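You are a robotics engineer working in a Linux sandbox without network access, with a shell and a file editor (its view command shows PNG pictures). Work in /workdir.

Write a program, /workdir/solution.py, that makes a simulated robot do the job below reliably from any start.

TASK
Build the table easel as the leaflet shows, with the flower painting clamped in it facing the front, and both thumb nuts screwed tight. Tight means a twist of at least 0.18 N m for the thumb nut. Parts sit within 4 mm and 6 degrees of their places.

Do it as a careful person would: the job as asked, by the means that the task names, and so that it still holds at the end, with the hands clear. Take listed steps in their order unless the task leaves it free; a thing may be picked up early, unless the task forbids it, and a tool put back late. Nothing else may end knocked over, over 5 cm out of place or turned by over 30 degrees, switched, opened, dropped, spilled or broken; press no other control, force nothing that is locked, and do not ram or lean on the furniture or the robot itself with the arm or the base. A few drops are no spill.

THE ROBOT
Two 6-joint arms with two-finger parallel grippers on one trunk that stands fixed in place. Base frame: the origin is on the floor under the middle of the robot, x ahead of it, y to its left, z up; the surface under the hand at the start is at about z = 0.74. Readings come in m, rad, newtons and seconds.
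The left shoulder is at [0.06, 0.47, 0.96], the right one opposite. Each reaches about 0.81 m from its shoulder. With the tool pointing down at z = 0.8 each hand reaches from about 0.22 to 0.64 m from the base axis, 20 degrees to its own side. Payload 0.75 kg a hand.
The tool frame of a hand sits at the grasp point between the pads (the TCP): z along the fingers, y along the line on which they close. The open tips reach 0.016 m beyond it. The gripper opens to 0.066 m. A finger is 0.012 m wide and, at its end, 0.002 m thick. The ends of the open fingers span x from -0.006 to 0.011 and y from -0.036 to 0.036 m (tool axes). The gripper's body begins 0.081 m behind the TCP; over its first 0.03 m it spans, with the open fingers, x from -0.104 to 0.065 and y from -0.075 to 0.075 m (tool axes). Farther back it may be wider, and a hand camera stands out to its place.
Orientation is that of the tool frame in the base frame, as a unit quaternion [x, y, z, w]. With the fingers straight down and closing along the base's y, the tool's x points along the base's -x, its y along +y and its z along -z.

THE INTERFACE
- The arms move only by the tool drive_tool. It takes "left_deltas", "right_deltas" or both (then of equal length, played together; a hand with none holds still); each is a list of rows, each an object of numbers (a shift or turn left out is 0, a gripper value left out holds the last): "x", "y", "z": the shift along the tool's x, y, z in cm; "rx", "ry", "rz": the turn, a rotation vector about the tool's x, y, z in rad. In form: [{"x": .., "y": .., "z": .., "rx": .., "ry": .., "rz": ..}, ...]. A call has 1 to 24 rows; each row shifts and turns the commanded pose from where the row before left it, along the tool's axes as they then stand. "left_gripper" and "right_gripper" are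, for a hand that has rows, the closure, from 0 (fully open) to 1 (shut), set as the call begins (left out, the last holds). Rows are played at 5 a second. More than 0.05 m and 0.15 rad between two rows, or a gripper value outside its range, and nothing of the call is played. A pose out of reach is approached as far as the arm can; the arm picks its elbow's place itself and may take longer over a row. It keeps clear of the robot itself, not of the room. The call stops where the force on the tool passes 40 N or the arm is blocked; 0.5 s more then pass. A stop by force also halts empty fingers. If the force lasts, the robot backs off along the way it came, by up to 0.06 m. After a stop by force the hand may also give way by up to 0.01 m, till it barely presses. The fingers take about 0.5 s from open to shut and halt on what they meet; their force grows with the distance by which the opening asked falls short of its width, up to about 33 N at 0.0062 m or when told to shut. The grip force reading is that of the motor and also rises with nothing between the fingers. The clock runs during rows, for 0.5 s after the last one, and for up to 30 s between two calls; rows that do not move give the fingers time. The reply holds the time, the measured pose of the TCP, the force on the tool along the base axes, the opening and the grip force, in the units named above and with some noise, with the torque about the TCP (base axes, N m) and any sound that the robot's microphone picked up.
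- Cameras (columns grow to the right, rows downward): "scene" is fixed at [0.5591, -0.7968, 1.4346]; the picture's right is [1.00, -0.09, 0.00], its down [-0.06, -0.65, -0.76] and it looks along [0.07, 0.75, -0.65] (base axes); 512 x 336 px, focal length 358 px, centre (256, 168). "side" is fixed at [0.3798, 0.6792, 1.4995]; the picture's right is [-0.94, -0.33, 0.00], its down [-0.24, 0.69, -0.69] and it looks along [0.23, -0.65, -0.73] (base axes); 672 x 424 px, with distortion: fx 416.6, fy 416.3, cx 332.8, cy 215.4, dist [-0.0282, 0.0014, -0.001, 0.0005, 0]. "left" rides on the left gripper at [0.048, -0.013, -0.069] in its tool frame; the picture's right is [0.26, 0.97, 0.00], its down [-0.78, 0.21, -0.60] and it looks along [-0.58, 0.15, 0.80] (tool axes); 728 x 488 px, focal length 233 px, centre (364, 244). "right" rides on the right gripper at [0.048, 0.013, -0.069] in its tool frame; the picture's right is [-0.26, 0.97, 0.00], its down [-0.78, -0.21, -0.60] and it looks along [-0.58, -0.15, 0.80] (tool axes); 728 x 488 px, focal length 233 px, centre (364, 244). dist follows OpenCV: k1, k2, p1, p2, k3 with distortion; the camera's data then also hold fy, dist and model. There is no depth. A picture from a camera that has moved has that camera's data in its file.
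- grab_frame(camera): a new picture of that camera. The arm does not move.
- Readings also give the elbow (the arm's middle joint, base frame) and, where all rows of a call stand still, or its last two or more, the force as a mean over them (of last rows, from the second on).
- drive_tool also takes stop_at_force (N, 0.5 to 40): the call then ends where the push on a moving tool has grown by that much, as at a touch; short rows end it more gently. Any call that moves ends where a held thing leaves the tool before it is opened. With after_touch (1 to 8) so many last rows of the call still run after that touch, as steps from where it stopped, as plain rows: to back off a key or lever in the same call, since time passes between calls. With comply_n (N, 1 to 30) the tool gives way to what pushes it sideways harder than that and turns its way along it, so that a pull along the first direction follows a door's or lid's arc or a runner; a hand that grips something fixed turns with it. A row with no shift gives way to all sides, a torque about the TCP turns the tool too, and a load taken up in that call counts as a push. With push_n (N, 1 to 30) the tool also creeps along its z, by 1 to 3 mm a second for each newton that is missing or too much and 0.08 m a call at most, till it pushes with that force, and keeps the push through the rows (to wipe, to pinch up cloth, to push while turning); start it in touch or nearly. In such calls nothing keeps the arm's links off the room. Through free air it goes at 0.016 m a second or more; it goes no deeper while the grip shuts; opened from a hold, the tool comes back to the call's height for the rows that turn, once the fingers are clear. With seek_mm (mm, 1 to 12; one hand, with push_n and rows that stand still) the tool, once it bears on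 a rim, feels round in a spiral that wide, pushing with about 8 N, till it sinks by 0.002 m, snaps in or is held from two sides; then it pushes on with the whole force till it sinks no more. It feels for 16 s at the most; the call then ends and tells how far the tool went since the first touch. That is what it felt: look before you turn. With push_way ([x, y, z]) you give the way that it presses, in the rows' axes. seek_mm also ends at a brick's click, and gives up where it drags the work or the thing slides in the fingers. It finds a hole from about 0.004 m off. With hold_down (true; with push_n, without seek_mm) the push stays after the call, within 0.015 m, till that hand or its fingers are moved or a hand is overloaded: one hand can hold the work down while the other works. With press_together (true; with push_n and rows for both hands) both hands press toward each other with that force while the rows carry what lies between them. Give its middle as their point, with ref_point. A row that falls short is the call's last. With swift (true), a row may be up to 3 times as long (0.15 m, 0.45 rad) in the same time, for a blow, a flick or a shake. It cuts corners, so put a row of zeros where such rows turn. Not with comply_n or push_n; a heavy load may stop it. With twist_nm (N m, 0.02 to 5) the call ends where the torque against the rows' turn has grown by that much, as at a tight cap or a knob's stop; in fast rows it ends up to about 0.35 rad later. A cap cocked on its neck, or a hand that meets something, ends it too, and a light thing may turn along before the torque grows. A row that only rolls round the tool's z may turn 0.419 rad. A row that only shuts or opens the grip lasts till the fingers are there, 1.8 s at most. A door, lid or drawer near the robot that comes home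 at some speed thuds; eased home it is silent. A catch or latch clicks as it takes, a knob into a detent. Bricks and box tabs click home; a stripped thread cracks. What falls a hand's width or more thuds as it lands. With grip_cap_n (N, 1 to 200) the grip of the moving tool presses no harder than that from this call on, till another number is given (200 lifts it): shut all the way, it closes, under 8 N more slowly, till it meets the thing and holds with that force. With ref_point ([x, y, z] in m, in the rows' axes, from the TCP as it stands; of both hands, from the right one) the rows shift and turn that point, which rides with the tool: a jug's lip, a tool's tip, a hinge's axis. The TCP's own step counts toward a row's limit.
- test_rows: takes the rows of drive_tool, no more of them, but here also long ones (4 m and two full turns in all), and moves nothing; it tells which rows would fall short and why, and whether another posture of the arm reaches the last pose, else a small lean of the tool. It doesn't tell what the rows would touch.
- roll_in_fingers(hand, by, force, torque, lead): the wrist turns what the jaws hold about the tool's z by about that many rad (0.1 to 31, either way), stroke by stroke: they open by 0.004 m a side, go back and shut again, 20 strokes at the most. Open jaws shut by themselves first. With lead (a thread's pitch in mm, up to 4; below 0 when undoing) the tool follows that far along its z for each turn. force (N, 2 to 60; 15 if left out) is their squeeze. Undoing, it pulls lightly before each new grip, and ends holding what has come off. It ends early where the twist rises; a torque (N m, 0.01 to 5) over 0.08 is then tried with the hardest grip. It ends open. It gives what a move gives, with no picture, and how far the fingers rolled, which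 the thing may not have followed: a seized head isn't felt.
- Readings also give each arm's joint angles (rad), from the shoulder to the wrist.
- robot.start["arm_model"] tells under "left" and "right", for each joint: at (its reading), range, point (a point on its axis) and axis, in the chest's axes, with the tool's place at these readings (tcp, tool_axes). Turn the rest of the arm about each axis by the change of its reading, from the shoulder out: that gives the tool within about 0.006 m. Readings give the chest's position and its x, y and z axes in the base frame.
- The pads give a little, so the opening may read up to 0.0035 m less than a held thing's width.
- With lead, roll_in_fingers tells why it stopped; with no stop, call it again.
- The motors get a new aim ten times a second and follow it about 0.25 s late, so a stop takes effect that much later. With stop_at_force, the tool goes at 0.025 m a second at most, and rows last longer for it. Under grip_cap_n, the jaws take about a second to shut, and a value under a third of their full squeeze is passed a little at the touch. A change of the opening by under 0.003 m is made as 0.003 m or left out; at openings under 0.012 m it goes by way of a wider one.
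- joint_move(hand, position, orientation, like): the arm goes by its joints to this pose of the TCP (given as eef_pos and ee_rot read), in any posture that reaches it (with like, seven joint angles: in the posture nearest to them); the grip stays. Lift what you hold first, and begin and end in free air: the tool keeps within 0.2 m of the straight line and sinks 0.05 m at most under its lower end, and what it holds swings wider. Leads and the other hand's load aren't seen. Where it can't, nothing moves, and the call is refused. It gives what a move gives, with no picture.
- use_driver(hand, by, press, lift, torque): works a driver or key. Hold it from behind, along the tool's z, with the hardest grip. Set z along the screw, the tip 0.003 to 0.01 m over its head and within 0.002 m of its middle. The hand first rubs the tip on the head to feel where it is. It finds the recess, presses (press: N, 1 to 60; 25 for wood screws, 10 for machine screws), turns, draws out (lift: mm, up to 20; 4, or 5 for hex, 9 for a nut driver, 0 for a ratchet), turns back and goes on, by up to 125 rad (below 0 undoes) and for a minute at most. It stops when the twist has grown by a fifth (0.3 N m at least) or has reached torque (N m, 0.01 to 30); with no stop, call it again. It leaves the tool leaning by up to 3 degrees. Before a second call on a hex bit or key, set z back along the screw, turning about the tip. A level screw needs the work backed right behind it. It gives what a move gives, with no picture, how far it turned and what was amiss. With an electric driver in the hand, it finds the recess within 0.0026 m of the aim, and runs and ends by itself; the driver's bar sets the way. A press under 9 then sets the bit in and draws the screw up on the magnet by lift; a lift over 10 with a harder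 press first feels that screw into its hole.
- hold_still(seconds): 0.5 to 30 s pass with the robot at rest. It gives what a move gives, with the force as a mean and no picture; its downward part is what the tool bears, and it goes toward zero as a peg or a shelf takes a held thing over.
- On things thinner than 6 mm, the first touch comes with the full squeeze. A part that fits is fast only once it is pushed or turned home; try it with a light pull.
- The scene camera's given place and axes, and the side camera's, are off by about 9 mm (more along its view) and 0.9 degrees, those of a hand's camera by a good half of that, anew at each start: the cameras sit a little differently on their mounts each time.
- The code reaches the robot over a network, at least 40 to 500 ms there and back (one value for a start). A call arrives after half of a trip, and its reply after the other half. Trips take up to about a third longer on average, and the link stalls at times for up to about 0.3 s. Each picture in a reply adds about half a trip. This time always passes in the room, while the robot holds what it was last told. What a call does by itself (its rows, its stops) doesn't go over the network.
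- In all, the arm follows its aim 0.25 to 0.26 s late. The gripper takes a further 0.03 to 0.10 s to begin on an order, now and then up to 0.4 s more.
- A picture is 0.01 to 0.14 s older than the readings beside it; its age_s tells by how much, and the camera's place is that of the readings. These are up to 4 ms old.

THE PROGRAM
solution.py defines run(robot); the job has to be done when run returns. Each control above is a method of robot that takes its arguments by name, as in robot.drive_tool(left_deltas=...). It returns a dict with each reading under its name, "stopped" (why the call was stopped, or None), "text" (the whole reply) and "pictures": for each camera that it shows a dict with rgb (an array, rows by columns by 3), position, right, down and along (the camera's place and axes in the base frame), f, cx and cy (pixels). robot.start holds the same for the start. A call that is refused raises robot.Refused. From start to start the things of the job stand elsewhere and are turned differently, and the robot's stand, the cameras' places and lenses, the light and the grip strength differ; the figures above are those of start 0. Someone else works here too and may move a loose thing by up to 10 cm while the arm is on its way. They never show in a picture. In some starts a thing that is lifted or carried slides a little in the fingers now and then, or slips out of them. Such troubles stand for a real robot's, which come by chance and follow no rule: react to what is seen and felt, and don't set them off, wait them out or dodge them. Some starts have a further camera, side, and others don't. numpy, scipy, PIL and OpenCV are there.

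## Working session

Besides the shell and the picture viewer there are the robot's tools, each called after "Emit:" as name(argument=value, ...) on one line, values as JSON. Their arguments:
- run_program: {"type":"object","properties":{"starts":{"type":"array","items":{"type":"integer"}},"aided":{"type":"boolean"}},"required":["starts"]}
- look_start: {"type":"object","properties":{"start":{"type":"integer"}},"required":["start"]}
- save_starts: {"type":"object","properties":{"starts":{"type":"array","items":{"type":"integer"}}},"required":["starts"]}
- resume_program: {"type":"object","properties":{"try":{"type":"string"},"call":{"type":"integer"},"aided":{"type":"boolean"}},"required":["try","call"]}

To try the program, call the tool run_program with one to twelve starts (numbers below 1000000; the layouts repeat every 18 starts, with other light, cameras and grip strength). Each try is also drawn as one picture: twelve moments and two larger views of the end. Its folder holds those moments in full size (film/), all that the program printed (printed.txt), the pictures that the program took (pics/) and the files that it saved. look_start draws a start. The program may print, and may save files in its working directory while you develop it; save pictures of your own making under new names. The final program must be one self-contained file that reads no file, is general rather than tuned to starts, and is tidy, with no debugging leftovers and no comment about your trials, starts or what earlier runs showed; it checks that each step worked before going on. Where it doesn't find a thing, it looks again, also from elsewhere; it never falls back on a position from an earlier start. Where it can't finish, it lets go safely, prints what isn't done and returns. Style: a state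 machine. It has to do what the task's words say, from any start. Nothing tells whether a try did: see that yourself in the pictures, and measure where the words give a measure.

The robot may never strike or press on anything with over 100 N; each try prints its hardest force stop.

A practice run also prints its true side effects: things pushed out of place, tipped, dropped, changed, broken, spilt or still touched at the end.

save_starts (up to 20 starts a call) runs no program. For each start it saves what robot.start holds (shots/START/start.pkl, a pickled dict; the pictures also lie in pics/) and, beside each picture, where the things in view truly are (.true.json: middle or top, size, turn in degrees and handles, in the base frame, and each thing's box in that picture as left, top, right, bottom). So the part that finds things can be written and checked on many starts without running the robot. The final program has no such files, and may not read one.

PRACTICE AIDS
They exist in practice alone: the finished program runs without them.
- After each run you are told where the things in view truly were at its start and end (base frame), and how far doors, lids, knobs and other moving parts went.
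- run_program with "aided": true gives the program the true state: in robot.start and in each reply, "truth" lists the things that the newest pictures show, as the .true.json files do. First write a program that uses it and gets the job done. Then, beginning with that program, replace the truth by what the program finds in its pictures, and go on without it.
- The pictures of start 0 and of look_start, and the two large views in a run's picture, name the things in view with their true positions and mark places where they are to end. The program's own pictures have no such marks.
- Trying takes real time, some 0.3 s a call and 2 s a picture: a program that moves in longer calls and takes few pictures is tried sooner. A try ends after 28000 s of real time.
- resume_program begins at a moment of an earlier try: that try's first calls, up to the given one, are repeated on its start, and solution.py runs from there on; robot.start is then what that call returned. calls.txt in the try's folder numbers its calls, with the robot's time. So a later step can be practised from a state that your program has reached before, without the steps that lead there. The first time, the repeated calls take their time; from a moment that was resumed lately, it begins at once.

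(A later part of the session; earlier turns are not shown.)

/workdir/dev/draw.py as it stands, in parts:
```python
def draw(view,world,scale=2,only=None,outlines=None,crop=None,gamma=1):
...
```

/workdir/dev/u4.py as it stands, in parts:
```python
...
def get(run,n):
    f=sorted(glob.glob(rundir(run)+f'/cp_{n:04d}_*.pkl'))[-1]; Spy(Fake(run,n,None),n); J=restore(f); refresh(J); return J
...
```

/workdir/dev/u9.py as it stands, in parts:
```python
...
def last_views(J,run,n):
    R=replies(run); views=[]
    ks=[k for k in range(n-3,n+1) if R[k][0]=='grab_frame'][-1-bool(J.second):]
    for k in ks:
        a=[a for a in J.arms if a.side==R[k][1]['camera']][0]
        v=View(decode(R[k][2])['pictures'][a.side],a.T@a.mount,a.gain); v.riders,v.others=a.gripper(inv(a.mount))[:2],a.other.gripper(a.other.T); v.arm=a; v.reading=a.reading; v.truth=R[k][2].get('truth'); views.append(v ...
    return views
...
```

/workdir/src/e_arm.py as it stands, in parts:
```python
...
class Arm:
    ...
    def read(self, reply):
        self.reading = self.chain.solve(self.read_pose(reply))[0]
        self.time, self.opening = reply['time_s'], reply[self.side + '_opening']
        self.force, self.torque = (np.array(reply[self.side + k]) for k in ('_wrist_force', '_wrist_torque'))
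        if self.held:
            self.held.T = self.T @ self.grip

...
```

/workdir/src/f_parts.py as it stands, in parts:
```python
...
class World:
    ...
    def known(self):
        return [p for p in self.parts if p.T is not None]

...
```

```bash
cd /workdir && cat src/e_arm.py dev/main.py dev/harness.py
```

```text
# ---------------------------------------------------------------- the arms

class Trouble(Exception):
    """A step did not work; the text says what was seen."""


def finger_shape(side):
    tip = [(x, y, 15.95) for x in (-1.23, 8.54) for y in (-0.08, 1.8)]
    wedge = tip + [(-17.8, 4.5, -30), (-17.8, 14, -30), (17.7, 3.6, -30), (17.7, 21.9, -30)]
    root = [(x, y, z) for z, xs, ys in ((-22, (-15, 17), (2.5, 21)), (-36, (-21, 31), (3, 27)),
                                        (-58, (-27, 37), (3, 29)), (-76, (-20, 28), (0, 28))) for x in xs for y in ys]
    return Shape([Solid(np.array(wedge) * [1, side, 1], BLACK), Solid(np.array(root) * [1, side, 1], BLACK, False)])


def balls(*groups):
    """Rows of (x, y, z, radius) in metres from groups of (xs, ys, zs, radius) in mm."""
    return np.array([(x, y, z, r) for xs, ys, zs, r in groups for x in xs for y in ys for z in zs]) * MM


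FINGERS = {side: finger_shape(side) for side in (-1, 1)}
HOUSING = Shape([Solid([(a, b, c) for a in x for b in y for c in z], BLACK, False) for x, y, z in (
    ((-20, 27), (-75, 75), (-100, -76)), ((-36, 25), (-30, 30), (-230, -100)), ((-106, -20), (-22, 22), (-130, -88)),
    ((27, 65), (-26, 26), (-88, -70)))])
FINGER_BALLS = balls(((-0.5, 3.7, 8), (1.2,), (14.6,), 1.4), ((-2, 3.5, 8.5), (2.8,), (9,), 2.3),
                     ((-3.5, 3, 8.5), (4.7,), (1,), 3.4), ((-6, 2, 9), (7,), (-8,), 4.8),
                     ((-8, 1, 10), (9.5,), (-19,), 6.4), ((-11, 2, 15), (13,), (-31,), 9),
                     ((-13, 5, 23), (15,), (-46,), 12), ((-13, 5, 22), (15,), (-64,), 13))
HOUSING_BALLS = balls(((-7, 14), (-62, -37, -12, 12, 37, 62), (-88,), 15), ((-8,), (-15, 15), (-117,), 28),
                      ((-86, -60), (-6, 6), (-109,), 24), ((36, 54), (-15, 15), (-79,), 13),
                      ((0,), (0,), (-160, -200), 42))
FURNITURE = [Body('the robot', Shape([box((-300, 205), (-650, 650), (0, 840))]), np.eye(4))]
JERK = np.array([0.07, 0.09, 0.11, 0.13, 0.12, 0.14]) * DEG
SUBSETS = [np.flatnonzero([n >> j & 1 for j in range(6)]) for n in range(1, 64)]
PADS = np.array([3.65, 0, 11]) * MM  # where the finger tips bear, in the tool's frame
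FULL_OPENING, NO_CAP = 66 * MM, 200
SWING = 12 * DEG  # by which a held part may turn between the finger tips
WAIST_STIFFNESS = 60  # N m per rad


class Lead:
    """How far the aim must lead the joints so that they move, learnt on the way by a Kalman filter.

    The state is the skew between the commanded and the read frame, the sag under weight, the play, and a local rest.
    """

    SKEW, SAG, PLAY, LOCAL = slice(0, 6), slice(6, 12), slice(12, 18), slice(18, 24)

    def __init__(self, chain, q):
        self.chain = chain
        play = np.array([0.26, 0.64, 0.38, 0.14, 0.13, 0.28])
        self.x = np.r_[np.zeros(6), 0, 1.3, 1.2, 5, 3, 0, play, np.zeros(6)] * DEG
        self.doubt = np.diag(np.r_[np.zeros(6), 0, 0.3, 0.5, 1.5, 2, 0, 0.04 + 0.1 * play, np.zeros(6)] * DEG) ** 2
        self.restart(q)
        self.learn(q, np.zeros(6), -self.joints(q, 0), np.full(6, True), 0.6 * self.x[self.PLAY])

    def restart(self, q):
        """The aim has been set anew to about where the tool is."""
        self.centre, self.x[self.SKEW] = pose(self.chain.tool(q)[:3, 3]), 0
        self.doubt[self.SKEW] = self.doubt[:, self.SKEW] = 0
        self.doubt[self.SKEW, self.SKEW] = np.diag(np.repeat([7, 1], 3) * UNITS) ** 2

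    def levers(self, q):
        elbow, wrist, _ = self.chain.joints(q)
        middles = (wrist + self.chain.tool(q)[:3, 3]) / 2, (elbow + wrist) / 2, (self.chain.shoulder + elbow) / 2
        masses = [1, 1, 1, 1, 1, 1], [0, 0.7, 0.7, 0, 0, 0], [0, 0.8, 0, 0, 0, 0]
        return sum(self.chain.jacobian(q, middle)[2] * mass for middle, mass in zip(middles, masses))

    def joints(self, q, way):
        return self.levers(q) * self.x[self.SAG] + way * self.x[self.PLAY] + self.x[self.LOCAL]

    def aim(self, q, way):
        return nudged(self.centre, self.x[self.SKEW]) @ inv(self.centre) @ self.chain.tool(q + self.joints(q, way))

    def age(self, travel):
        keep = np.ones(24)
        keep[self.LOCAL] = np.exp(-travel / 0.6)
        noise = np.r_[np.repeat([0.1, 0.01], 3) * UNITS, np.zeros(12),
                      np.sqrt(0.04 ** 2 + 0.15 ** 2 * (1 - keep[self.LOCAL] ** 2)) * DEG]
        self.x, self.doubt = self.x * keep, self.doubt * np.outer(keep, keep) + np.diag(noise ** 2)

    def learn(self, q, way, short, which, noise=JERK):
        """Some joints, on their way, stopped short of q."""
        H = np.c_[np.linalg.inv(self.chain.jacobian(q, self.centre[:3, 3])), np.diag(self.levers(q)), np.diag(way),
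                  np.eye(6)][which]
        gain = self.doubt @ H.T @ np.linalg.inv(H @ self.doubt @ H.T + np.diag(1.3 * noise[which]) ** 2)
        self.x, self.doubt = self.x + gain @ short[which], self.doubt - gain @ H @ self.doubt


class Arm:
    """One arm in true joint angles q: the readings plus the offsets that calibration finds."""

    def __init__(self, side, robot, world):
        start = robot.start
        self.side, self.robot, self.world, self.other = side, robot, world, None
        self.chain = Chain(start['arm_model'][side], np.array(start['chest position']))
        self.offset, self.gain = np.zeros(6), np.ones(3)
        self.given_mount = self.mount = inv(self.read_pose(start)) @ camera_pose(start['pictures'][side])
        self.lens = View(start['pictures'][side], np.eye(4), self.gain)
        self.held = self.grip = self.span = None
        out, sight = (unit([1, -k * np.sign(self.chain.shoulder[1]), 0]) for k in (0.25, 1.6))
        parked = pose(self.chain.shoulder + 0.33 * out + 0.08 * Z, np.column_stack([-sight, np.cross(sight, -Z), -Z]))
        self.rest = self.chain.solve(parked)[0]  # hand down and high, with its camera toward the easel
        self.claim = []  # joint angles that this arm is about to pass through
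        self.read(start)
        self.aim, self.asked = self.read_pose(start), self.opening
        self.lead = Lead(self.chain, self.reading)

    def read_pose(self, reply):
        return pose(reply[self.side + '_eef_pos'], Rotation.from_quat(reply[self.side + '_ee_rot']).as_matrix())

    def read(self, reply):
        self.reading = self.chain.solve(self.read_pose(reply))[0]
        self.time, self.opening = reply['time_s'], reply[self.side + '_opening']
        self.force, self.torque = (np.array(reply[self.side + k]) for k in ('_wrist_force', '_wrist_torque'))
        if self.held:
            self.held.T = self.T @ self.grip

    @property
    def q(self):
        return self.reading + self.offset

    @property
    def T(self):
        return self.chain.tool(self.q)

    def hold(self, body):
        self.span = self.span if body is self.held else self.opening
        self.held, self.grip = body, body and inv(self.T) @ body.T

    def gripper(self, T):
        fingers = [Body('finger', FINGERS[s], T @ pose(s * Y * self.opening / 2)) for s in (-1, 1)]
        return fingers + [Body('housing', HOUSING, T)]

    def view(self):
        view = View(self.robot.grab_frame(camera=self.side)['pictures'][self.side], self.T @ self.mount, self.gain)
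        view.riders, view.others = self.gripper(inv(self.mount))[:2], self.other.gripper(self.other.T)
        view.reading, view.arm = self.reading, self
        return view

    # ---- moving

    def send(self, aims, **options):
        """Play poses as rows. Says whether all were played."""
        rows = []
        for T in aims:
            step = inv(self.aim) @ T
            shift, spin = step[:3, 3], rotvec(step[:3, :3])
            count = int(max(norm(shift) / 0.048, norm(spin) / 0.145)) + 1
            for k in range(count):
                row = np.r_[100 * shift @ rot(spin * k / count), spin] / count
                rows.append(dict(zip(('x', 'y', 'z', 'rx', 'ry', 'rz'), map(float, row))))
            self.aim = T
        options[self.side + '_gripper'] = float(np.clip(1 - self.asked / FULL_OPENING, 0, 1))
        for k in range(0, len(rows), 24):
            reply = self.robot.drive_tool(**{self.side + '_deltas': rows[k:k + 24]}, **options)
            self.read(reply)
            self.other.read(reply)
            self.halt = reply['stopped'] or next((key for key in reply if 'out of reach' in key), None)
            if self.halt:
                self.aim = self.read_pose(reply)
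                self.lead.restart(self.reading)
            if self.held and self.opening < 0.6 * self.span:
                raise Trouble(f'the {self.held.name} has left the fingers')
            if self.halt:
                return False
        return True

    def follow(self, path, free=True, ease=True, wait=0, **options):
        """After some rows' wait, go through joint angles, a row each, and end with the aim eased back into the play."""
        path = np.vstack([self.q, path]) - self.offset
        steps = np.diff(path, axis=0)
        ways = np.where(np.abs(steps) > 1e-5, np.sign(steps), 0)
        self.lead.age(np.abs(steps).sum(0).max())
        aims = [self.lead.aim(q, way) for q, way in zip(path[1:], ways)]
        aims += aims[-1:] * min(len(aims), 2) + [self.lead.aim(path[-1], ways[-1] / 2)] * ease
        if not self.send([self.aim] * wait + aims, **options):
            return False
        short, last = path[-1] - self.reading, steps[-2:].sum(0)
        steady = (ways[-1] != 0) & ((last * ways[-1] > 0.3 * DEG) | (len(steps) == 1))
        stuck = (short * ways[-1] > 0.7 * np.abs(last)) * ways[-1] * 0.1 * DEG
        self.lesson = path[-1], ways[-1], np.clip(short + stuck, -1.5 * DEG, 1.5 * DEG), steady
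        if free:
            self.lead.learn(*self.lesson)
        return True

    def straight(self, A, B, step=10 * MM, pivot=None):
        """Joint angles along the straight way from pose A to pose B, or None where some are out of reach."""
        frame = pose(A[:3, 3] if pivot is None else pivot)
        d = gap(B @ inv(A) @ frame, frame)
        count = int(max(norm(d[:3]) / step, norm(d[3:]) * 0.15 / step)) + 1
        path, margin = self.chain.solve(np.array([nudged(frame, d * k / count) @ inv(frame) @ A
                                                  for k in range(count + 1)]))
        fair = margin[1:].min() > min(margin[0], 0) - 0.06 and np.abs(np.diff(path, axis=0)).max() < 1.0
        return path[1:] if fair else None

    def slide(self, goal, step=10 * MM, free=True, pivot=None, **options):
        path = self.straight(self.T, goal, step, pivot)
        if path is None:
            raise Trouble(f'the {self.side} arm cannot reach along a straight way')
        return self.follow(path, free, **options)

    def settle(self, goal, within=(1.0, 1.0), frame=None, tries=6, free=True):
        """Bring the tool to goal, judged at a frame that rides on it, moving only the joints that help."""
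        frame = goal if frame is None else frame
        weigh = np.kron(np.eye(2), frame[:3, :3].T) / (np.repeat(within, 6 // len(within)) * UNITS)[:, None]
        for left in range(tries, -1, -1):
            now = self.T @ inv(goal) @ frame
            error = weigh @ gap(frame, now)
            if norm(error) < 1 or not left:
                return norm(error) < 1
            J, best = weigh @ self.chain.jacobian(self.q, now[:3, 3]), (np.inf, None)
            for joints in SUBSETS:
                A, step = J[:, joints], np.zeros(6)
                step[joints] = np.linalg.solve(A.T @ A + np.eye(len(joints)) * 30, A.T @ error)
                cost = norm(error - J @ step) ** 2 + 0.5 * np.sum((A * JERK[joints]) ** 2)
                if cost < best[0] and np.abs(step[joints]).min() > 0.03 * DEG:
                    best = cost, step
            if best[1] is None or not self.follow([self.q + best[1]], free):
                return False

    def bearing(self, q, force):
        """Joint angles q with the lead that the waist, much the softest joint, needs to bear its share of a force."""
        torque = self.chain.jacobian(q, self.chain.tool(q)[:3, 3])[:3, 0] @ force
        return q + np.eye(6)[0] * torque / WAIST_STIFFNESS

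    def set_jaws(self, opening, rows=3, **options):
        self.asked = opening
        return self.send([self.aim] * rows, **options)

    # ---- keeping clear

    def bulk(self, Q, opening=None, load=True, swing=0.0):
        """Balls that fill the hand, the forearm and the load, which may swing by some angle: centres, radii."""
        half = (self.opening if opening is None else opening) / 2
        parts = [HOUSING_BALLS] + [(FINGER_BALLS + [0, half, 0, 0]) * [1, s, 1, 1] for s in (-1, 1)]
        if self.held and load:
            points = apply(self.grip, self.held.shape.hull)
            parts.append(np.c_[points, 1 * MM + swing * np.linalg.norm(points - PADS, axis=1)])
        parts, T = np.vstack(parts), self.chain.tool(Q)
        elbow, wrist, _ = self.chain.joints(Q)
        forearm = wrist[:, None] + np.linspace(0.15, 1, 7)[:, None] * (elbow - wrist)[:, None]
        hand = parts[:, :3] @ T[:, :3, :3].transpose(0, 2, 1) + T[:, None, :3, 3]
        return np.concatenate([hand, forearm], axis=1), np.r_[parts[:, 3], np.full(7, 38 * MM)]

    def sweep(self):
        """The load at the places that it is about to pass."""
        return [Body('load', self.held.shape, self.chain.tool(q) @ self.grip) for q in self.claim if self.held]

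    def clearance(self, Q, opening=None, ignore=(), load=True, other=True, enough=30 * MM, swing=0.0):
        """For each row of joint angles the least distance to anything known, up to enough."""
        centres, radii = self.bulk(np.atleast_2d(Q), opening, load, swing)
        radii = np.broadcast_to(radii, centres.shape[:2])
        least = np.minimum(centres[..., 2] - radii - TABLE_Z, enough)
        for body in self.world.known() + FURNITURE + self.other.sweep():
            if body is not self.held and body not in ignore:
                local = apply(inv(body.T), centres)
                near = np.maximum(body.shape.low - local, local - body.shape.high).max(-1) - radii < least
                least[near] = np.minimum(least[near], body.shape.distance(local[near]) - radii[near])
        if other:
            theirs, sizes = self.other.bulk(np.array([self.other.q, *self.other.claim]), load=False)
            theirs, sizes = np.vstack(theirs[:, sizes > 4 * MM]), np.tile(sizes[sizes > 4 * MM], len(theirs))
            near = np.maximum(theirs.min(0) - centres, centres - theirs.max(0)).max(-1) < 0.13
            apart = (cdist(centres[near], theirs) - sizes).min(1) - radii[near]
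            least[near] = np.minimum(least[near], apart - 10 * MM)
        return least.min(1)

    def between(self, a, b, step):
        """Joint angles from a to b (b included), so close that nothing on the hand moves over step at a time."""
        count = int(norm((b - a) * [0.6, 0.6, 0.45, 0.25, 0.28, 0.14]) / step) + 1
        return a + np.linspace(0, 1, count + 1)[1:, None] * (b - a)

    def detour(self, q, target, attempt, dice):
        """Joint angles to try from q: at first up and back with the hand's bearing kept, later freer and freer."""
        if attempt > 12 and dice.random() < 0.5:
            high = np.r_[target[0], -0.3, 1.4, target[3:]] + dice.normal(size=6) * [0.3, 0.2, 0.2, 0.6, 0.4, 0.6]
            return np.clip(q + (high - q) * dice.random(6) ** 0.5 * (dice.random(6) < 0.6), self.chain.low, self.chain.high)
        T = self.chain.tool(q)
        inward = unit((self.chain.shoulder - T[:3, 3]) * [1, 1, 0])
        weights = dice.random(3) ** 2 if attempt > 3 else np.array([1, 0.3 * (attempt // 2), 0.3])
        shift = (0.04 + 0.14 * dice.random()) * unit(weights @ [Z, -T[:3, 2], inward])
        new, margin = self.chain.solve(nudged(T, np.r_[shift, dice.normal(size=3) * min(0.004 * attempt, 0.4)]))
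        return new if margin > 0 else q

    def route(self, goal, room=18 * MM, attempts=160):
        """Corners of a way in joint angles that keeps room from everything but near its ends, or None.

        A long load gets more room, as it may droop in the fingers.
        """
        start, dice = self.q, np.random.default_rng(attempts)
        ends = np.array([start, goal])
        swings = {0.0, SWING * ramp(room, 7 * MM, 18 * MM) * bool(self.held)}
        tight = {swing: self.clearance(ends, enough=room + 1 * MM, swing=swing) - 1 * MM for swing in swings}

        def fair(Q):
            away = cdist(self.chain.tool(Q)[:, :3, 3], self.chain.tool(ends)[:, :3, 3])
            return np.all([self.clearance(Q, enough=room, swing=swing) + 1e-6
                           >= np.minimum((tight[swing] + (0.15 + swing) * away).min(1), room) for swing in swings], axis=0)

        def free(a, b):
            return fair(self.between(a, b, 12 * MM)).all()

        if free(start, goal):
            return [goal]
        trees = [[[start]], [[goal]]]
        for attempt in range(attempts):
            mine, theirs = trees[attempt % 2], trees[1 - attempt % 2]
            way = mine[0 if attempt < 12 else int(len(mine) * dice.random() ** 0.7)]
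            Q = self.between(way[-1], self.detour(way[-1], theirs[0][0], attempt, dice), 12 * MM)
            Q = Q[np.cumprod(fair(Q)) > 0]
            if len(Q) > 2:
                mine.append(way + [Q[-1]])
                for rest in sorted(theirs, key=lambda w: norm(w[-1] - Q[-1]))[:3]:
                    if free(Q[-1], rest[-1]):
                        corners = (mine[-1] + rest[::-1])[::1 if attempt % 2 == 0 else -1]
                        for k in range(len(corners) - 2, 0, -1):
                            if free(corners[k - 1], corners[k + 1]):
                                del corners[k]
                        return corners[1:]
        return None

    def travel(self, goal, corners=None):
        """Go to joint angles by a free way, easing in and out at its corners."""
        corners = corners or self.route(goal) or self.route(goal, 12 * MM, 500) or self.route(goal, 7 * MM, 1000)
        if corners is None:
            raise Trouble(f'the {self.side} arm finds no free way')
        path = []
        for a, b in zip([self.q] + corners, corners):
            count = len(self.between(a, b, (22 if self.held else 32) * MM)) + 2
            speed = np.minimum(np.minimum(np.arange(count) + 1, count - np.arange(count)), 3)
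            path.extend(a + (np.cumsum(speed) / speed.sum())[:, None] * (b - a))
        if not self.follow(path):
            raise Trouble(f'the {self.side} arm was stopped on its way: {self.halt}')
def run(robot):
    robot, job = resumed(robot)
    stop = open('/workdir/dev/stop.txt').read().split()
    if job is None: job = Job(robot)
    else: refresh(job)
    first = True; before = job.setbacks; t0 = time.process_time()
    while job.state:
        name = '%s%d' % (job.state, 10 - len(job.steps))
        if name in stop and not first: break
        if job.setbacks - before > int(stop[0]): break
        if job.state != 'turn_nut': log('==', name, 't=%d' % job.left.time)
        job.step()
        first = False
        if job.state in ('choose', 'recover', 'enter', 'release', 'carry', 'set_down', 'inspect') or job.state == 'turn_nut' and job.strokes % 8 == 0:
            keep = job.views; job.views = job.views[:0 if all(p.T is not None for p in job.world.parts) else 30]
            for v in job.views: v.__dict__.pop('image', None)
            checkpoint(job, '%s%d' % (job.state, 10 - len(job.steps))); job.views = keep
    log('END', job.state, 'setbacks', job.setbacks, 't=%d' % job.left.time, 'cpu %d' % (time.process_time() - t0))


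# ================================================================ DEV HARNESS (not part of the final program)
import pickle, time, os, sys, traceback, io
np.set_printoptions(precision=1, suppress=True, linewidth=170)
_LOG = open('log.txt', 'a') if not globals().get('OFFLINE') else sys.stdout
_ROBOT = [None]
def log(*a):
    r = _ROBOT[0]
    a = [round(float(x), 2) if isinstance(x, (float, np.floating)) else x for x in a]
    print('[%d]' % (r.count if r else 0), *a, file=_LOG, flush=True)
def mm(T): return np.r_[T[:3, 3] * 1000, rotvec(T[:3, :3]) / DEG].round(1)
class Spy:
    def __init__(s, robot, count=0):
        s.robot, s.start, s.Refused, s.count, s.last = robot, robot.start, robot.Refused, count, robot.start
        s.out = open('replies.pkl', 'wb') if not globals().get('OFFLINE') else None
        s.store('start', {}, robot.start); _ROBOT[0] = s; s.truth = robot.start.get('truth')
    def store(s, name, kw, r):
        s.key = _key(r)
        if s.out is None: return
        r = dict(r)
        if r.get('pictures'):
            r['pictures'] = {c: dict(p, rgb=cv2.imencode('.png', p['rgb'], [cv2.IMWRITE_PNG_COMPRESSION, 1])[1]) for c, p in r['pictures'].items()}
        pickle.dump((s.count, name, kw, r), s.out); s.out.flush()
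    def __getattr__(s, name):
        f = getattr(s.robot, name)
        def call(**kw):
            r = f(**kw); s.count += 1; s.store(name, kw, r)
            if 'truth' in r: s.truth = r['truth']
            if 'time_s' in r: s.last = r
            if r.get('stopped') or any('out of reach' in k for k in r): log('STOP', name, r.get('stopped') or [k for k in r if 'out of reach' in k])
            if any('sound' in k or 'hear' in k or 'microphone' in k for k in r): log('SOUND', {k: v for k, v in r.items() if 'sound' in k or 'hear' in k or 'microphone' in k})
            return r
        return call
_SHAPES = {k: v for k, v in list(globals().items()) if isinstance(v, Shape)}
class _P(pickle.Pickler):
    def persistent_id(s, o):
        if isinstance(o, Spy): return ('robot',)
        if isinstance(o, Shape):
            for k, v in _SHAPES.items():
                if v is o: return ('shape', k)
            for k, v in FINGERS.items():
                if v is o: return ('finger', k)
        if isinstance(o, type) and globals().get(o.__name__) is o and o.__module__ == Body.__module__: return ('class', o.__name__)
class _U(pickle.Unpickler):
    def persistent_load(s, k):
        return _ROBOT[0] if k[0] == 'robot' else FINGERS[k[1]] if k[0] == 'finger' else globals()[k[1]]
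def _key(r):
    return 'left_eef_pos' in r and '_'.join('%d' % round(1e4 * v) for v in [r['time_s'] / 1000, *r['left_eef_pos'], *r['right_eef_pos']])
def checkpoint(obj, name):
    if globals().get('OFFLINE'): return
    if not _ROBOT[0].key: _ROBOT[0].hold_still(seconds=0.5)
    with open('cp_%04d_%s@%s.pkl' % (_ROBOT[0].count, name, _ROBOT[0].key), 'wb') as f: _P(f).dump(obj)
def resumed(robot):
    """(spy, state or None)"""
    import glob
    if robot.start.get('time_s') == 0: return Spy(robot), None
    vec = lambda k: np.array(k.split('_'), float) * [3, 1, 1, 1, 1, 1, 1]
    found = glob.glob('/workdir/runs/*/cp_*@*.pkl')
    d = {f: round(norm(vec(f.split('@')[1][:-4]) - vec(_key(robot.start)))) for f in found}
    f = min(found, key=lambda f: (d[f], os.path.dirname(f), os.path.getmtime(f)))
    assert d[f] < 40, ('no checkpoint for this moment', f, d[f])
    spy = Spy(robot, int(os.path.basename(f)[3:7])); log('resumed', f, d[f])
    return spy, restore(f)
def snap(name, views, world, scale=1, cols=2, at=None, half=100, **kw):
    ims = []
    for v in views:
        crop = None
        if at is not None:
            c = np.clip(v.project(at[:3])[0], half, v.size - half); crop = (c[0] - half, c[1] - half, c[0] + half, c[1] + half)
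        ims.append(draw(v, world.known(), scale, crop=crop, **kw))
    if not ims: return
    h = min(i.shape[0] for i in ims)
    cv2.imwrite('%04d_%s.jpg' % (_ROBOT[0].count, name), np.hstack([i[:h] for i in ims]))
def restore(path):
    with open(path, 'rb') as f: return _U(f).load()
_view = Arm.view
def _numbered(s):
    v = _view(s); v.n = _ROBOT[0].count; return v
Arm.view = _numbered
def refresh(E):
    """new static part data into a restored world"""
    fresh = World(); names = [p.name for p in fresh.parts]; E.world.parts.sort(key=lambda p: names.index(p.name))
    for k, v in fresh.__dict__.items(): E.world.__dict__.setdefault(k, v)
    for p, n in zip(E.world.parts, fresh.parts):
        for k, v in n.__dict__.items():
            if k in ('grips', 'alike', 'rests', 'shape', 'material', 'fit', 'play', 'halves', 'leans') or k not in p.__dict__: setattr(p, k, v)
    for a in E.arms:
        out, sight = (unit([1, -k * np.sign(a.chain.shoulder[1]), 0]) for k in (0.25, 1.6))
        a.rest = a.chain.solve(pose(a.chain.shoulder + 0.33 * out + 0.08 * Z, np.column_stack([-sight, np.cross(sight, -Z), -Z])))[0]
        c = Chain(_START0['arm_model'][a.side], np.zeros(3)); a.chain.low, a.chain.high = c.low, c.high
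_START0 = pickle.load(open('/workdir/shots/0/start.pkl', 'rb'))

_refresh = refresh
def refresh(E):
    _refresh(E)
    if isinstance(E, Job):
        for k, v in dict(pokes=0, counter=np.zeros(3), all_pokes=0, inspected=False, sought=[], aside=np.eye(4)).items(): E.__dict__.setdefault(k, v)
```

View /workdir/runs/051_start104/0478_see.jpg

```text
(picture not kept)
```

```bash
cd /workdir && cat dev/u4.py dev/u9.py dev/slides.py && cat src/d_vision.py
```

```text
exec(open('/workdir/dev/off.py').read())
def get(run,n):
    f=sorted(glob.glob(rundir(run)+f'/cp_{n:04d}_*.pkl'))[-1]; Spy(Fake(run,n,None),n); J=restore(f); refresh(J); return J
if __name__=='__main__':
  for run,n in (('044_start5',547),('044_start5',977),('044_start11',568)):
    J=get(run,n); pin,world,arm=J.part,J.world,J.arm
    frame = world.upright_at(pin.side)
    toward = frame[:3, :3] @ [-0.8, 1 if arm is J.left else -1, 0.1]
    points = apply(frame, np.array([(-x, 0, 64) for x in (9, 15, 21, 27)]) * MM)
    for dist,spread in ((0.13,0.25),(0.13,0.5),(0.18,0.4),(0.1,0.4)):
        t=time.process_time(); V=list(islice(J.vantages(arm,points,dist,toward,spread,but=[pin],floor=TABLE_Z+0.05),3))
        print(run,n,pin.side,arm.side,dist,spread,len(V),[arm.route(q) is not None for q in V],[(unit(apply(inv(frame),(arm.chain.tool(q)@arm.mount)[:3,3])-[0,0,.067])*10).round() for q in V],round(time.process_time()-t,1))
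  for run,n in (('044_start11',1015),('044_start11',1057)):
    J=get(run,n)
    for a in J.arms: print(n,a.side,(a.q/DEG).round(),mm(a.T),a.clearance(a.q)/MM,a.clearance(a.rest)/MM,a.opening,a.route(a.rest) is not None)
exec(open('/workdir/dev/u4.py').read().split("if __name__")[0])
def last_views(J,run,n):
    R=replies(run); views=[]
    ks=[k for k in range(n-3,n+1) if R[k][0]=='grab_frame'][-1-bool(J.second):]
    for k in ks:
        a=[a for a in J.arms if a.side==R[k][1]['camera']][0]
        v=View(decode(R[k][2])['pictures'][a.side],a.T@a.mount,a.gain); v.riders,v.others=a.gripper(inv(a.mount))[:2],a.other.gripper(a.other.T); v.arm=a; v.reading=a.reading; v.truth=R[k][2].get('truth'); views.append(v)
    return views
def dots(v,world,bodies,scale,at,half):
    c=np.clip(v.project(at[:3])[0],half,v.size-half).astype(int); o=c-half
    im=cv2.resize(v.rgb[o[1]:o[1]+2*half,o[0]:o[0]+2*half,::-1],None,fx=scale,fy=scale,interpolation=cv2.INTER_CUBIC).copy()
    for b in bodies:
        O=Outline(v,b,world.known())
        if len(O)<3: continue
        O.match(2); r=O.misfit()[0]; px=v.project(apply(b.T,O.points))[0]
        for p,ri,s in zip(px,r,O.strength): cv2.circle(im,tuple(((p-o+0.5)*scale).astype(int)),2,(0,255,0) if s>0 and abs(ri)<1 else (0,255,255) if s>0 else (0,0,255),-1)
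    return im
if __name__=='__main__':
    ims=[]
    for run,n in (('045_start15',709),('045_start13',826),('045_start16',792),('044_start6',730)):
        J=get(run,n); V=last_views(J,run,n); J.watch(J.arm,V); v=V[1]
        m=min(J.mouths(J.part),key=lambda p:norm(p-v.T[:3,3]))-10*MM*Z
        ims.append(dots(v,J.world,J.world.easel()+[J.part],4,m,85))
    cv2.imwrite('/workdir/v/a.png',np.vstack([np.hstack(ims[:2]),np.hstack(ims[2:])]))
import sys,glob,re,os
import numpy as np
for d in sorted(sum([glob.glob('/workdir/runs/%s_start*'%a) for a in sys.argv[1:]],[])):
    st=None
    for l in open(d+'/log.txt'):
        m=re.search(r'== (\D+\d+)',l)
        if m: st=m.group(1)
        v=re.search(r' hold (\[[^\]]*\]) (\d+) \[([^\]]*)\]',l)
        if v:
            x=np.array(v.group(3).split(),float); sh=eval(v.group(1))
            if np.linalg.norm(x[:3])>5 or np.abs(x[3:]).max()>4 or max(sh)<0.45: print(os.path.basename(d)[:3],os.path.basename(d)[9:],l.split()[0],st,sh,v.group(2),x)


# ---------------------------------------------------------------- pictures

TABLE_Z = 0.74
MIX = np.array([[1 / 3, 1 / 3, 1 / 3], [0.9, 0, -0.9], [0.6, -1.2, 0.6]], np.float32)
UNITS = np.array([MM] * 3 + [DEG] * 3)


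def camera_pose(picture):
    axes = np.column_stack([picture['right'], picture['down'], picture['along']])
    return pose(picture['position'], Rotation.from_matrix(axes).as_matrix())


class View:
    """A picture with its camera's pose T (x right, y down, z along) and what rides in front of that camera."""

    def __init__(self, picture, T, gain):
        self.rgb, self.T, self.gain = picture['rgb'], T, gain
        self.f, self.centre = picture['f'], np.array([picture['cx'] - 0.5, picture['cy'] - 0.5])
        self.size = np.array(self.rgb.shape[1::-1])
        self.riders, self.others = [], []

    def colours(self):
        return self.rgb.astype(np.float32) * self.gain.astype(np.float32)

    @cached_property
    def image(self):
        return cv2.transform(self.colours(), MIX)

    def grippers(self):
        return [Body(b.name, b.shape, self.T @ b.T) for b in self.riders] + self.others

    def project(self, points):
        c = apply(inv(self.T), points)
        return c[..., :2] / np.maximum(c[..., 2:], 1e-4) * self.f + self.centre, c[..., 2]

    def rays(self, pixels):
        return unit(np.c_[(pixels - self.centre) / self.f, np.ones(len(pixels))]) @ self.T[:3, :3].T

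    def inside(self, pixels, margin=3):
        return np.all((pixels > margin) & (pixels < self.size - 1 - margin), axis=-1)


def sample(image, pixels):
    p = pixels.astype(np.float32)
    return cv2.remap(image, p[..., 0], p[..., 1], cv2.INTER_LINEAR, borderMode=cv2.BORDER_REPLICATE)


def cast(bodies, origin, rays):
    """Cast rays at bodies and the table: distance, expected colour, material, number of the body."""
    down = rays[:, 2] < -1e-3
    far = np.where(down, (TABLE_Z - 4 * MM - origin[2]) / np.where(down, rays[:, 2], -1), np.inf)
    material, up = np.where(far < 0.6, TABLE, UNKNOWN), np.ones(len(rays))
    which = np.full(len(rays), -1)
    for number, body in enumerate(bodies):
        t, n, m = body.shape.cast(apply(inv(body.T), origin), rays @ body.T[:3, :3])
        hit = t < far
        far[hit], material[hit], up[hit], which[hit] = t[hit], m[hit], n[hit] @ body.T[2, :3], number
    shade = np.interp(up, [-1, 0, 1], [0.35, 0.6, 1.0])
    return far, (COLOURS[material] * shade[:, None]) @ MIX.T, material, which


class Outline:
    """Points on the edges of one body that should show in a view, with the change of colour across them."""

    def __init__(self, view, body, world, spacing=3.0, most=200, clear=1.6):
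        shape, eye, bodies = body.shape, view.T[:3, 3], world + view.grippers()
        places = apply(body.T, shape.points)
        pixel, depth = view.project(places)
        along = view.project(apply(body.T, shape.points + shape.steps))[0] - pixel
        facing = np.einsum('nij,nj->ni', shape.normals, apply(inv(body.T), eye) - shape.points) > 0
        keep = (depth > 0.02) & view.inside(pixel) & np.where(shape.smooth, facing.sum(1) == 1, facing.any(1))
        run = np.cumsum(np.linalg.norm(along, axis=1) * keep)
        i = np.flatnonzero(keep & (np.diff(np.floor(run / max(spacing, run[-1] / (4 * most))), prepend=0) > 0))
        i = i[cast(bodies, eye, view.rays(pixel[i]))[0] > np.linalg.norm(places[i] - eye, axis=1) - 0.7 * MM]
        normal = unit(along[i]) @ np.array([[0, 1], [-1, 0]])
        beside = pixel[i] + np.array([-clear, -0.15, 0.15, clear])[:, None, None] * normal
        _, colour, material, _ = cast(bodies, eye, view.rays(beside.reshape(-1, 2)))
        colour, material = colour.reshape(4, -1, 3), material.reshape(4, -1)
        change = colour[2] - colour[1]
        stray = np.linalg.norm(colour[0] - colour[1], axis=1) + np.linalg.norm(colour[3] - colour[2], axis=1)
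        size = np.linalg.norm(change, axis=1)
        grey = np.isin(material[1:3], (TABLE, UNKNOWN, STEEL))
        change[grey.any(0) & np.isin(material[1:3], (WOOD, RED)).any(0), 0] *= 0.3
        good = np.flatnonzero((size > 22) & (stray < 0.7 * size) & ~grey.all(0))
        good = good[np.unique(np.linspace(0, len(good) - 1, min(most, len(good))).astype(int))]
        self.view, self.body, self.points = view, body, shape.points[i[good]]
        self.normal, self.change = normal[good], change[good]

    def __len__(self):
        return len(self.points)

    def match(self, reach):
        """Look up to reach pixels across each edge for it; sets target and strength."""
        pixel = self.view.project(apply(self.body.T, self.points))[0]
        offsets = np.arange(-np.ceil(reach) - 2, np.ceil(reach) + 2.1, 0.5)
        along = self.normal @ np.array([[0, 1], [-1, 0]])
        line = pixel[:, None] + offsets[:, None] * self.normal[:, None]
        profile = sum(sample(self.view.image, line + k * along[:, None]) for k in (-1, 0, 1)) / 3
        slope = (profile[:, 4:] - profile[:, :-4] + profile[:, 3:-1] - profile[:, 1:-3]) / 1.5
        offsets = offsets[2:-2]
        size = np.linalg.norm(self.change, axis=1)
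        response = np.einsum('nkc,nc->nk', slope, self.change / size[:, None])
        peak = (response[:, 1:-1] >= response[:, :-2]) & (response[:, 1:-1] > response[:, 2:])
        fair = response[:, 1:-1] > 0.45 * np.linalg.norm(slope[:, 1:-1], axis=2)
        worth = np.minimum(response[:, 1:-1], 0.7 * size[:, None]) * np.exp(-0.7 * (offsets[1:-1] / reach) ** 2)
        worth = worth * (peak & fair)
        k, rows = worth.argmax(1) + 1, np.arange(len(pixel))
        a, b, c = (response[rows, k + d] for d in (-1, 0, 1))
        offset = offsets[k] + 0.25 * np.clip((a - c) / np.minimum(a - 2 * b + c, -1e-6), -1, 1)
        self.target = pixel + offset[:, None] * self.normal
        self.strength = np.clip(b / 25, 0.3, 1) * ((worth.max(1) > 0) & (b > np.maximum(6, 0.1 * size)))

    def misfit(self):
        """Distances from the targets in pixels, the points, and the distances' slopes by the points' places."""
        places = apply(self.body.T, self.points)
        c = apply(inv(self.view.T), places)
        z = np.maximum(c[:, 2:], 1e-3)
        r = np.sum((c[:, :2] / z * self.view.f + self.view.centre - self.target) * self.normal, axis=1)
        g = np.c_[self.normal, -np.sum(self.normal * c[:, :2], axis=1) / z[:, 0]] * self.view.f / z
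        return r, places, g @ self.view.T[:3, :3].T


class Slack:
    """Bodies or views that may move as one, by about sigma (mm, degrees) along and about the axes of a frame.

    The anchor is where the first of them is expected; without one, that is where it stands.
    """

    def __init__(self, members, sigma, frame=None, anchor=None):
        self.members, self.sigma = members, np.repeat(sigma, 6 // len(sigma)) * UNITS
        frame = members[0].T if frame is None else frame
        self.frame = frame if anchor is None else anchor @ inv(members[0].T) @ frame
        self.x = gap(inv(self.frame) @ frame, np.eye(4))

    def now(self):
        return self.frame @ pose(self.x[:3], rot(self.x[3:]))

    def move(self, x):
        before, self.x = inv(self.now()), x
        step = self.now() @ before
        for member in self.members:
            member.T = tidy(step @ member.T)

    def slopes(self, places, gradients):
        axes = self.frame[:3, :3]
        return np.c_[gradients @ axes, np.cross(places - apply(self.frame, self.x[:3]), gradients) @ axes]


def fit(views, bodies, slacks, world, reaches=(7, 5, 3, 2)):
    """Use the slack till the bodies' edges lie on the pictures' edges. Gives each body's (share found, points)."""
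    prior = np.concatenate([s.sigma for s in slacks]) ** -2.0
    for reach in reaches:
        outlines = [o for o in (Outline(v, b, world) for v in views for b in bodies) if len(o) > 2]
        for o in outlines:
            o.match(reach)
        for _ in range(4):
            x = np.concatenate([s.x for s in slacks])
            H, g = np.diag(prior), prior * x
            for o in outlines:
                r, places, gradients = o.misfit()
                sides = [(o.body in s.members) - (o.view in s.members) for s in slacks]
                J = np.hstack([side * s.slopes(places, gradients) if side else np.zeros((len(r), 6))
                               for side, s in zip(sides, slacks)])
                weighted = J.T * (o.strength / (1 + (r / (0.25 * reach)) ** 2))
                H, g = H + weighted @ J, g + weighted @ r
            for s, new in zip(slacks, (x - np.linalg.solve(H, g)).reshape(-1, 6)):
                s.move(new)
    spread = np.linalg.inv(H)
    for k, s in enumerate(slacks):
        s.spread = spread[6 * k:6 * k + 6, 6 * k:6 * k + 6]
    hits = {b: np.concatenate([[]] + [(np.abs(o.misfit()[0]) < 1) & (o.strength > 0) for o in outlines if o.body is b])
            for b in bodies}
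    return {b: (h.sum() / (len(h) + 3), len(h)) for b, h in hits.items()}


def overall(shares):
    return sum(share * points for share, points in shares.values()) / (sum(n for _, n in shares.values()) + 10)


def hunt(views, slack, world, blurs=(4.0, 2.5, 1.5), tries=1500):
    """A wide random search within the slack for the place where the edges show best."""
    dice, spread = np.random.default_rng(0), 1.0
    for blur in blurs:
        outlines = [o for o in (Outline(v, b, world, 5.0, 50) for v in views for b in slack.members) if len(o) > 2]
        xs = slack.x + dice.normal(size=(tries, 6)) * slack.sigma * spread * np.linspace(0, 1.3, tries)[:, None] ** 0.4
        turns, score = Rotation.from_rotvec(xs[:, 3:]).as_matrix(), np.zeros(tries)
        for o in outlines:
            local = apply(inv(slack.now()) @ o.body.T, o.points)
            pixels = o.view.project(apply(slack.frame, local @ turns.transpose(0, 2, 1) + xs[:, None, :3]))[0]
            image, step = cv2.GaussianBlur(o.view.image, (0, 0), blur), o.normal * blur
            response = np.sum((sample(image, pixels + step) - sample(image, pixels - step)) * o.change, axis=2)
            score += np.clip(response / (0.45 * np.sum(o.change ** 2, axis=1)), -0.3, 1).sum(1)
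        count = sum(map(len, outlines))
        slack.move(xs[np.argmax(score / (count + 1) - 0.004 * np.sum((xs / slack.sigma) ** 2, axis=1))])
        spread *= 0.4
    return score.max() / (count + 5)
```

```bash
cd /workdir && cat src/h_look.py && ls runs/051_start104/pics
```

```text
# ---------------------------------------------------------------- looking

def square(middle, half):
    return middle + half * np.array([[0, 0, 0], [1, 1, 0], [1, -1, 0], [-1, 1, 0], [-1, -1, 0]])


class Eyes:
    """Takes the hand cameras to where they see something."""

    def __init__(self, robot):
        self.robot, self.world = robot, World()
        self.arms = self.left, self.right = [Arm(side, robot, self.world) for side in ('left', 'right')]
        self.left.other, self.right.other = self.right, self.left
        self.dice = np.random.default_rng(0)

    def vantages(self, arm, points, distance, toward, spread, cost=None, room=20 * MM, but=(), floor=0.0):
        """Joint angles from which the camera sees points past its fingers, the best first."""
        points, count, dice = np.atleast_2d(points), 4000, self.dice
        ways = unit(unit(toward) + spread * dice.normal(size=(count, 3)) * dice.random((count, 1)))
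        across = unit(np.cross(ways, dice.normal(size=(count, 3))))
        spots = about(0, -dice.uniform(0.2, 0.6, count)) @ about(1, dice.normal(0, 0.12, count))
        ranges = distance * dice.uniform(0.9, 1.4, count)
        cameras = np.tile(np.eye(4), (count, 1, 1))
        cameras[:, :3, :3] = np.stack([across, np.cross(-ways, across), -ways], axis=-1) @ spots
        cameras[:, :3, 3] = points.mean(0) + ways * ranges[:, None]
        tools = cameras @ inv(arm.mount)
        Q, margin = arm.chain.solve(tools)
        lens = arm.lens
        pixels = lens.project((points - cameras[:, None, :3, 3]) @ cameras[:, :3, :3])[0]
        fingers = cover(lens, [(b.T, s) for b in arm.gripper(inv(arm.mount))[:2] for s in b.shape.solids], 21)
        hidden = ~lens.inside(pixels, 25) | (sample(fingers.astype(np.uint8), pixels) > 0)
        costs = (1 - ways @ unit(toward)) * 3 / max(spread, 0.3) + 2 * ranges / distance + 4 * hidden.mean(1)
        costs += 0.25 * np.linalg.norm((Q - arm.q) * [1.5, 1.5, 1.5, 1, 1, 0.6], axis=1) if cost is None else cost(Q)
        order = [k for k in np.argsort(costs) if margin[k] > 0.08 and tools[k, 2, 3] > floor]
        bodies = [b for b in self.world.known() + arm.other.gripper(arm.other.T) if b not in but]
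        for k in order[:400]:
            sight = points - cameras[k, :3, 3]
            free = cast(bodies, cameras[k, :3, 3], unit(sight))[0] > np.linalg.norm(sight, axis=1) - 10 * MM
            if free.mean() > 0.74 and arm.clearance(Q[k])[0] >= room:
                yield Q[k]

    def look(self, arm, *wishes, **more):
        """A view from the best vantage that has a free way to it, or None."""
        for q in islice(self.vantages(arm, *wishes, **more), 3):
            corners = arm.route(q)
            if corners:
                arm.travel(q, corners)
                return arm.view()
        return None

    def park(self, arm):
        """Take an arm out of the other one's way, with an empty hand wide open."""
        if norm(arm.rest - arm.q) > 0.1:
            arm.travel(arm.rest)
        if not arm.held and arm.opening < FULL_OPENING - 5 * MM:
            arm.set_jaws(FULL_OPENING)

    def varied_views(self, arm, point, distance, count, earlier=(), floor=0.0):
        """Views of a point from postures as unlike each other as can be."""
        views = list(earlier)
        for _ in range(count):
            taken = np.array([v.reading for v in views] + [arm.reading])

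            def sameness(Q):
                return -2.0 * np.minimum(cdist(Q * [2, 2, 2, 1, 1, 0.7], taken * [2, 2, 2, 1, 1, 0.7]).min(1), 1.6)

            toward = Z + 0.6 * unit((arm.chain.shoulder - point) * [1, 1, 0])
            view = self.look(arm, square(point, 0.08), distance, toward, 0.8, sameness, but=[self.world.base],
                             floor=floor)
            views += [view] if view else []
        return views[len(earlier):]

    def update(self, views):
        for view in views:
            view.T = view.arm.chain.tool(view.reading + view.arm.offset) @ view.arm.mount
            view.riders, view.gain = view.arm.gripper(inv(view.arm.mount))[:2], view.arm.gain
            view.__dict__.pop('image', None)

    def sight_base(self, view, doubt):
        """The camera's pose in the base's frame, with its spread, or None."""
        base, rest = self.world.base, self.world.base.T
        hunt([view], Slack([base], doubt, view.T), [base])
        slack = Slack([base], (15, 5), view.T)
        share, points = fit([view], [base], [slack], self.world.known(), (12, 8, 6, 4, 3, 2))[base]
        seen, base.T = inv(base.T) @ view.T, rest
        return (view, seen, slack.spread) if share > 0.6 and points > 60 else None

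    def calibrate(self):
        """Find the base, and from it and the fingers where the cameras and the hands truly are."""
        base, views, mounts = self.world.base, [], {}
        for arm in self.arms:
            self.park(arm)
        for middle in ([0.52, 0, TABLE_Z], [0.55, 0.15, TABLE_Z], [0.55, -0.15, TABLE_Z]):
            for arm in self.arms:
                views += self.varied_views(arm, np.array(middle), 0.32, 3, floor=TABLE_Z + 0.2)
                self.park(arm)
                own = [v for v in views if v.arm is arm]
                arm.gain = white_balance(own)
                self.update(own)
                mounts[arm] = fit_mount(arm, own)
                arm.mount = mounts[arm][0]
            self.update(views)
            if any(search(base, [view], self.world, around(np.array(middle), 0.4)) for view in views[::-1]):
                break
        else:
            raise Trouble('the base is nowhere in view')
        self.world.lay(base, base.middle()[:2], about(2, heading(base.T[:3, 0])))
        for doubt in ((6, 2.5), (3, 0.8), None, (2, 0.5)):
            if doubt is None:
                for arm in self.arms:
                    views += self.varied_views(arm, base.middle(), 0.24, 3, [v for v in views if v.arm is arm],
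                                               floor=TABLE_Z + 0.15)
                    self.park(arm)
                continue
            sightings = [s for s in (self.sight_base(view, doubt) for view in views) if s]
            errors = calibrate(self.arms, mounts, sightings, base)
            self.update(views)
        for arm in self.arms:
            if sum(s[0].arm is arm and error < 6 for s, error in zip(sightings, errors)) < 3:
                raise Trouble(f'the {arm.side} camera\'s views of the base do not agree')
        return views

    def nearest(self, point):
        return min(self.arms, key=lambda arm: norm(arm.chain.shoulder - point))

    def look_down(self, arm, point, half, distance, count=2, floor=0.075, but=()):
        """Views of a patch from above, from different sides."""
        back = unit((arm.chain.shoulder - point) * [1, 1, 0])
        aside = self.dice.uniform(0.6, 1.3) * self.dice.choice([-1, 1])
        views = [self.look(arm, square(point, half), distance, Z + 0.6 * about(2, angle) @ back, 0.3, but=but,
                           floor=TABLE_Z + floor) for angle in (aside, -aside, 0)[:count]]
        return [view for view in views if view]

    def account(self, views, margin):
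        """Search the views for what is missing, within a margin of the kit and of where it last was."""
        world, painting, board = self.world, self.world.painting, self.world.boards[1]
        reach = np.min([np.linalg.norm(AREA - arm.chain.shoulder[:2], axis=-1) for arm in self.arms], axis=0) < 0.72
        for part in [p for p in world.parts[1:] if p.T is None]:
            large = part.last is None and (part is painting or part in world.boards)
            area = around(np.vstack([world.worktop()] + [part.last] * (part.last is not None)), 0.35 if large else margin)
            least = 0.35 if part in world.boards else 0.5 if margin < 0.06 else 0.6
            if not search(part, views, world, reach & area, part.T, least) and large:
                return
            if part is painting and part.T is not None:
                if painted(part, -1, views, world) is False or painted(part, 1, views, world):
                    part.T = part.T @ turn(Z, np.pi)
                if large and board.T is None:
                    board.T = part.T @ inv(IN_HOLDER)

    def sight_easel(self, view):
        """Fit the easel in a view, from where it was and after a wider search. Gives the share of its edges found."""
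        world, results = self.world, []
        for doubt in (0, 2, 4):
            if doubt:
                hunt([view], world.easel_slacks(doubt)[0], world.known())
            shares = fit([view], world.easel(), world.easel_slacks(2), world.known(), (7, 5, 3, 2, 2))
            results.append((overall(shares), [p.T for p in world.easel()]))
            if results[-1][0] > 0.75:
                break
        log('sight', [round(float(r[0]), 2) for r in results])  # dev
        share, poses = max(results, key=lambda r: r[0])
        for part, T in zip(world.easel(), poses):
            part.T = T
        return share

    def find_easel(self, arm):
        """Look at the base and set the easel's pose. Gives how far that has changed, as a step in the room."""
        world, base, before = self.world, self.world.base, self.world.base.T
        for attempt in range(3):
            spot = apply(before, [-0.02, 0, 0.03])
            toward = Z - before[:3, 0] * 0.8 + 0.4 * unit(arm.chain.shoulder - spot) + 0.2 * self.dice.normal(size=3)
            view = self.look(arm, square(spot, 0.07), 0.22 + 0.05 * attempt, toward, 0.3, but=world.easel(),
                             floor=TABLE_Z + 0.13)
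            for wide in (False, True) if view else ():
                if wide:
                    base.T = None
                    world.rebuild()
                    if not search(base, [view], world, around(spot, 0.15)):
                        continue
                    world.lay(base, base.middle()[:2], about(2, heading(base.T[:3, 0])))
                    world.rebuild()
                if self.sight_easel(view) > 0.5:
                    log('easel', mm(base.T), mm(inv(before) @ base.T))  # dev
                    return base.T @ inv(before)
            base.T = before
            world.rebuild()
        raise Trouble('the base is not to be seen')
518_left.json
518_left.png
520_left.json
520_left.png
524_left.json
524_left.png
526_right.json
526_right.png
531_right.json
531_right.png
532_left.json
532_left.png
533_right.json
533_right.png
```

```bash
cd /workdir && cat > /tmp/t1.py <<'EOF'
exec(open('/workdir/dev/u9.py').read().split("\nif __name__")[0])
J=get('051_start104',470); J.second=False
V=last_views(J,'051_start104',469)
v=V[0]
print([ (k, t) for k,t in (v.truth.items() if isinstance(v.truth,dict) else enumerate(v.truth or []))][:30])
im=draw(v,J.world.known(),2)
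cv2.imwrite('/workdir/v/a.png',im)
EOF
python /tmp/t1.py | cut -c1-1500
```

```text
[(0, {'name': 'easel upright', 'centre': [0.538, 0.064, 0.875], 'size': [0.022, 0.014, 0.255], 'yaw': -63.0, 'tilt': 0, 'foot_top_z': [0.748, 1.003]}), (1, {'name': 'stop pin', 'centre': [0.586, -0.046, 0.815], 'size': [0.013, 0.013, 0.034], 'yaw': -63.0, 'tilt': 92, 'foot_top_z': [0.806, 0.823]}), (2, {'name': 'easel upright', 'centre': [0.592, -0.044, 0.875], 'size': [0.022, 0.014, 0.255], 'yaw': -63.0, 'tilt': 0, 'foot_top_z': [0.748, 1.003]}), (3, {'name': 'stop pin', 'centre': [0.532, 0.061, 0.815], 'size': [0.013, 0.013, 0.034], 'yaw': -54.0, 'tilt': 92, 'foot_top_z': [0.806, 0.823]}), (4, {'name': 'easel ledge', 'centre': [0.505, 0.297, 0.766], 'size': [0.21, 0.051, 0.026], 'yaw': -90.0, 'tilt': 3, 'foot_top_z': [0.748, 0.784]}), (5, {'name': 'flower painting', 'centre': [0.687, 0.278, 0.808], 'size': [0.17, 0.015, 0.12], 'yaw': -87.0, 'tilt': 0, 'foot_top_z': [0.748, 0.868]}), (6, {'name': 'canvas clamp', 'centre': [0.572, 0.273, 0.757], 'size': [0.166, 0.051, 0.018], 'yaw': -87.0, 'tilt': 0, 'foot_top_z': [0.748, 0.766]}), (7, {'name': 'head rail', 'centre': [0.638, 0.276, 0.755], 'size': [0.166, 0.022, 0.014], 'yaw': -87.0, 'tilt': 0, 'foot_top_z': [0.748, 0.762]}), (8, {'name': 'thumb nut', 'centre': [0.489, -0.343, 0.756], 'size': [0.029, 0.029, 0.017], 'yaw': -130.0, 'tilt': 0, 'foot_top_z': [0.748, 0.765]}), (9, {'name': 'thumb nut', 'centre': [0.488, -0.392, 0.756], 'size': [0.029, 0.029, 0.017], 'yaw': 93.0, 'tilt': 0, 'foot_top_z': [0.748, 0.765]}), (10, {'na
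```

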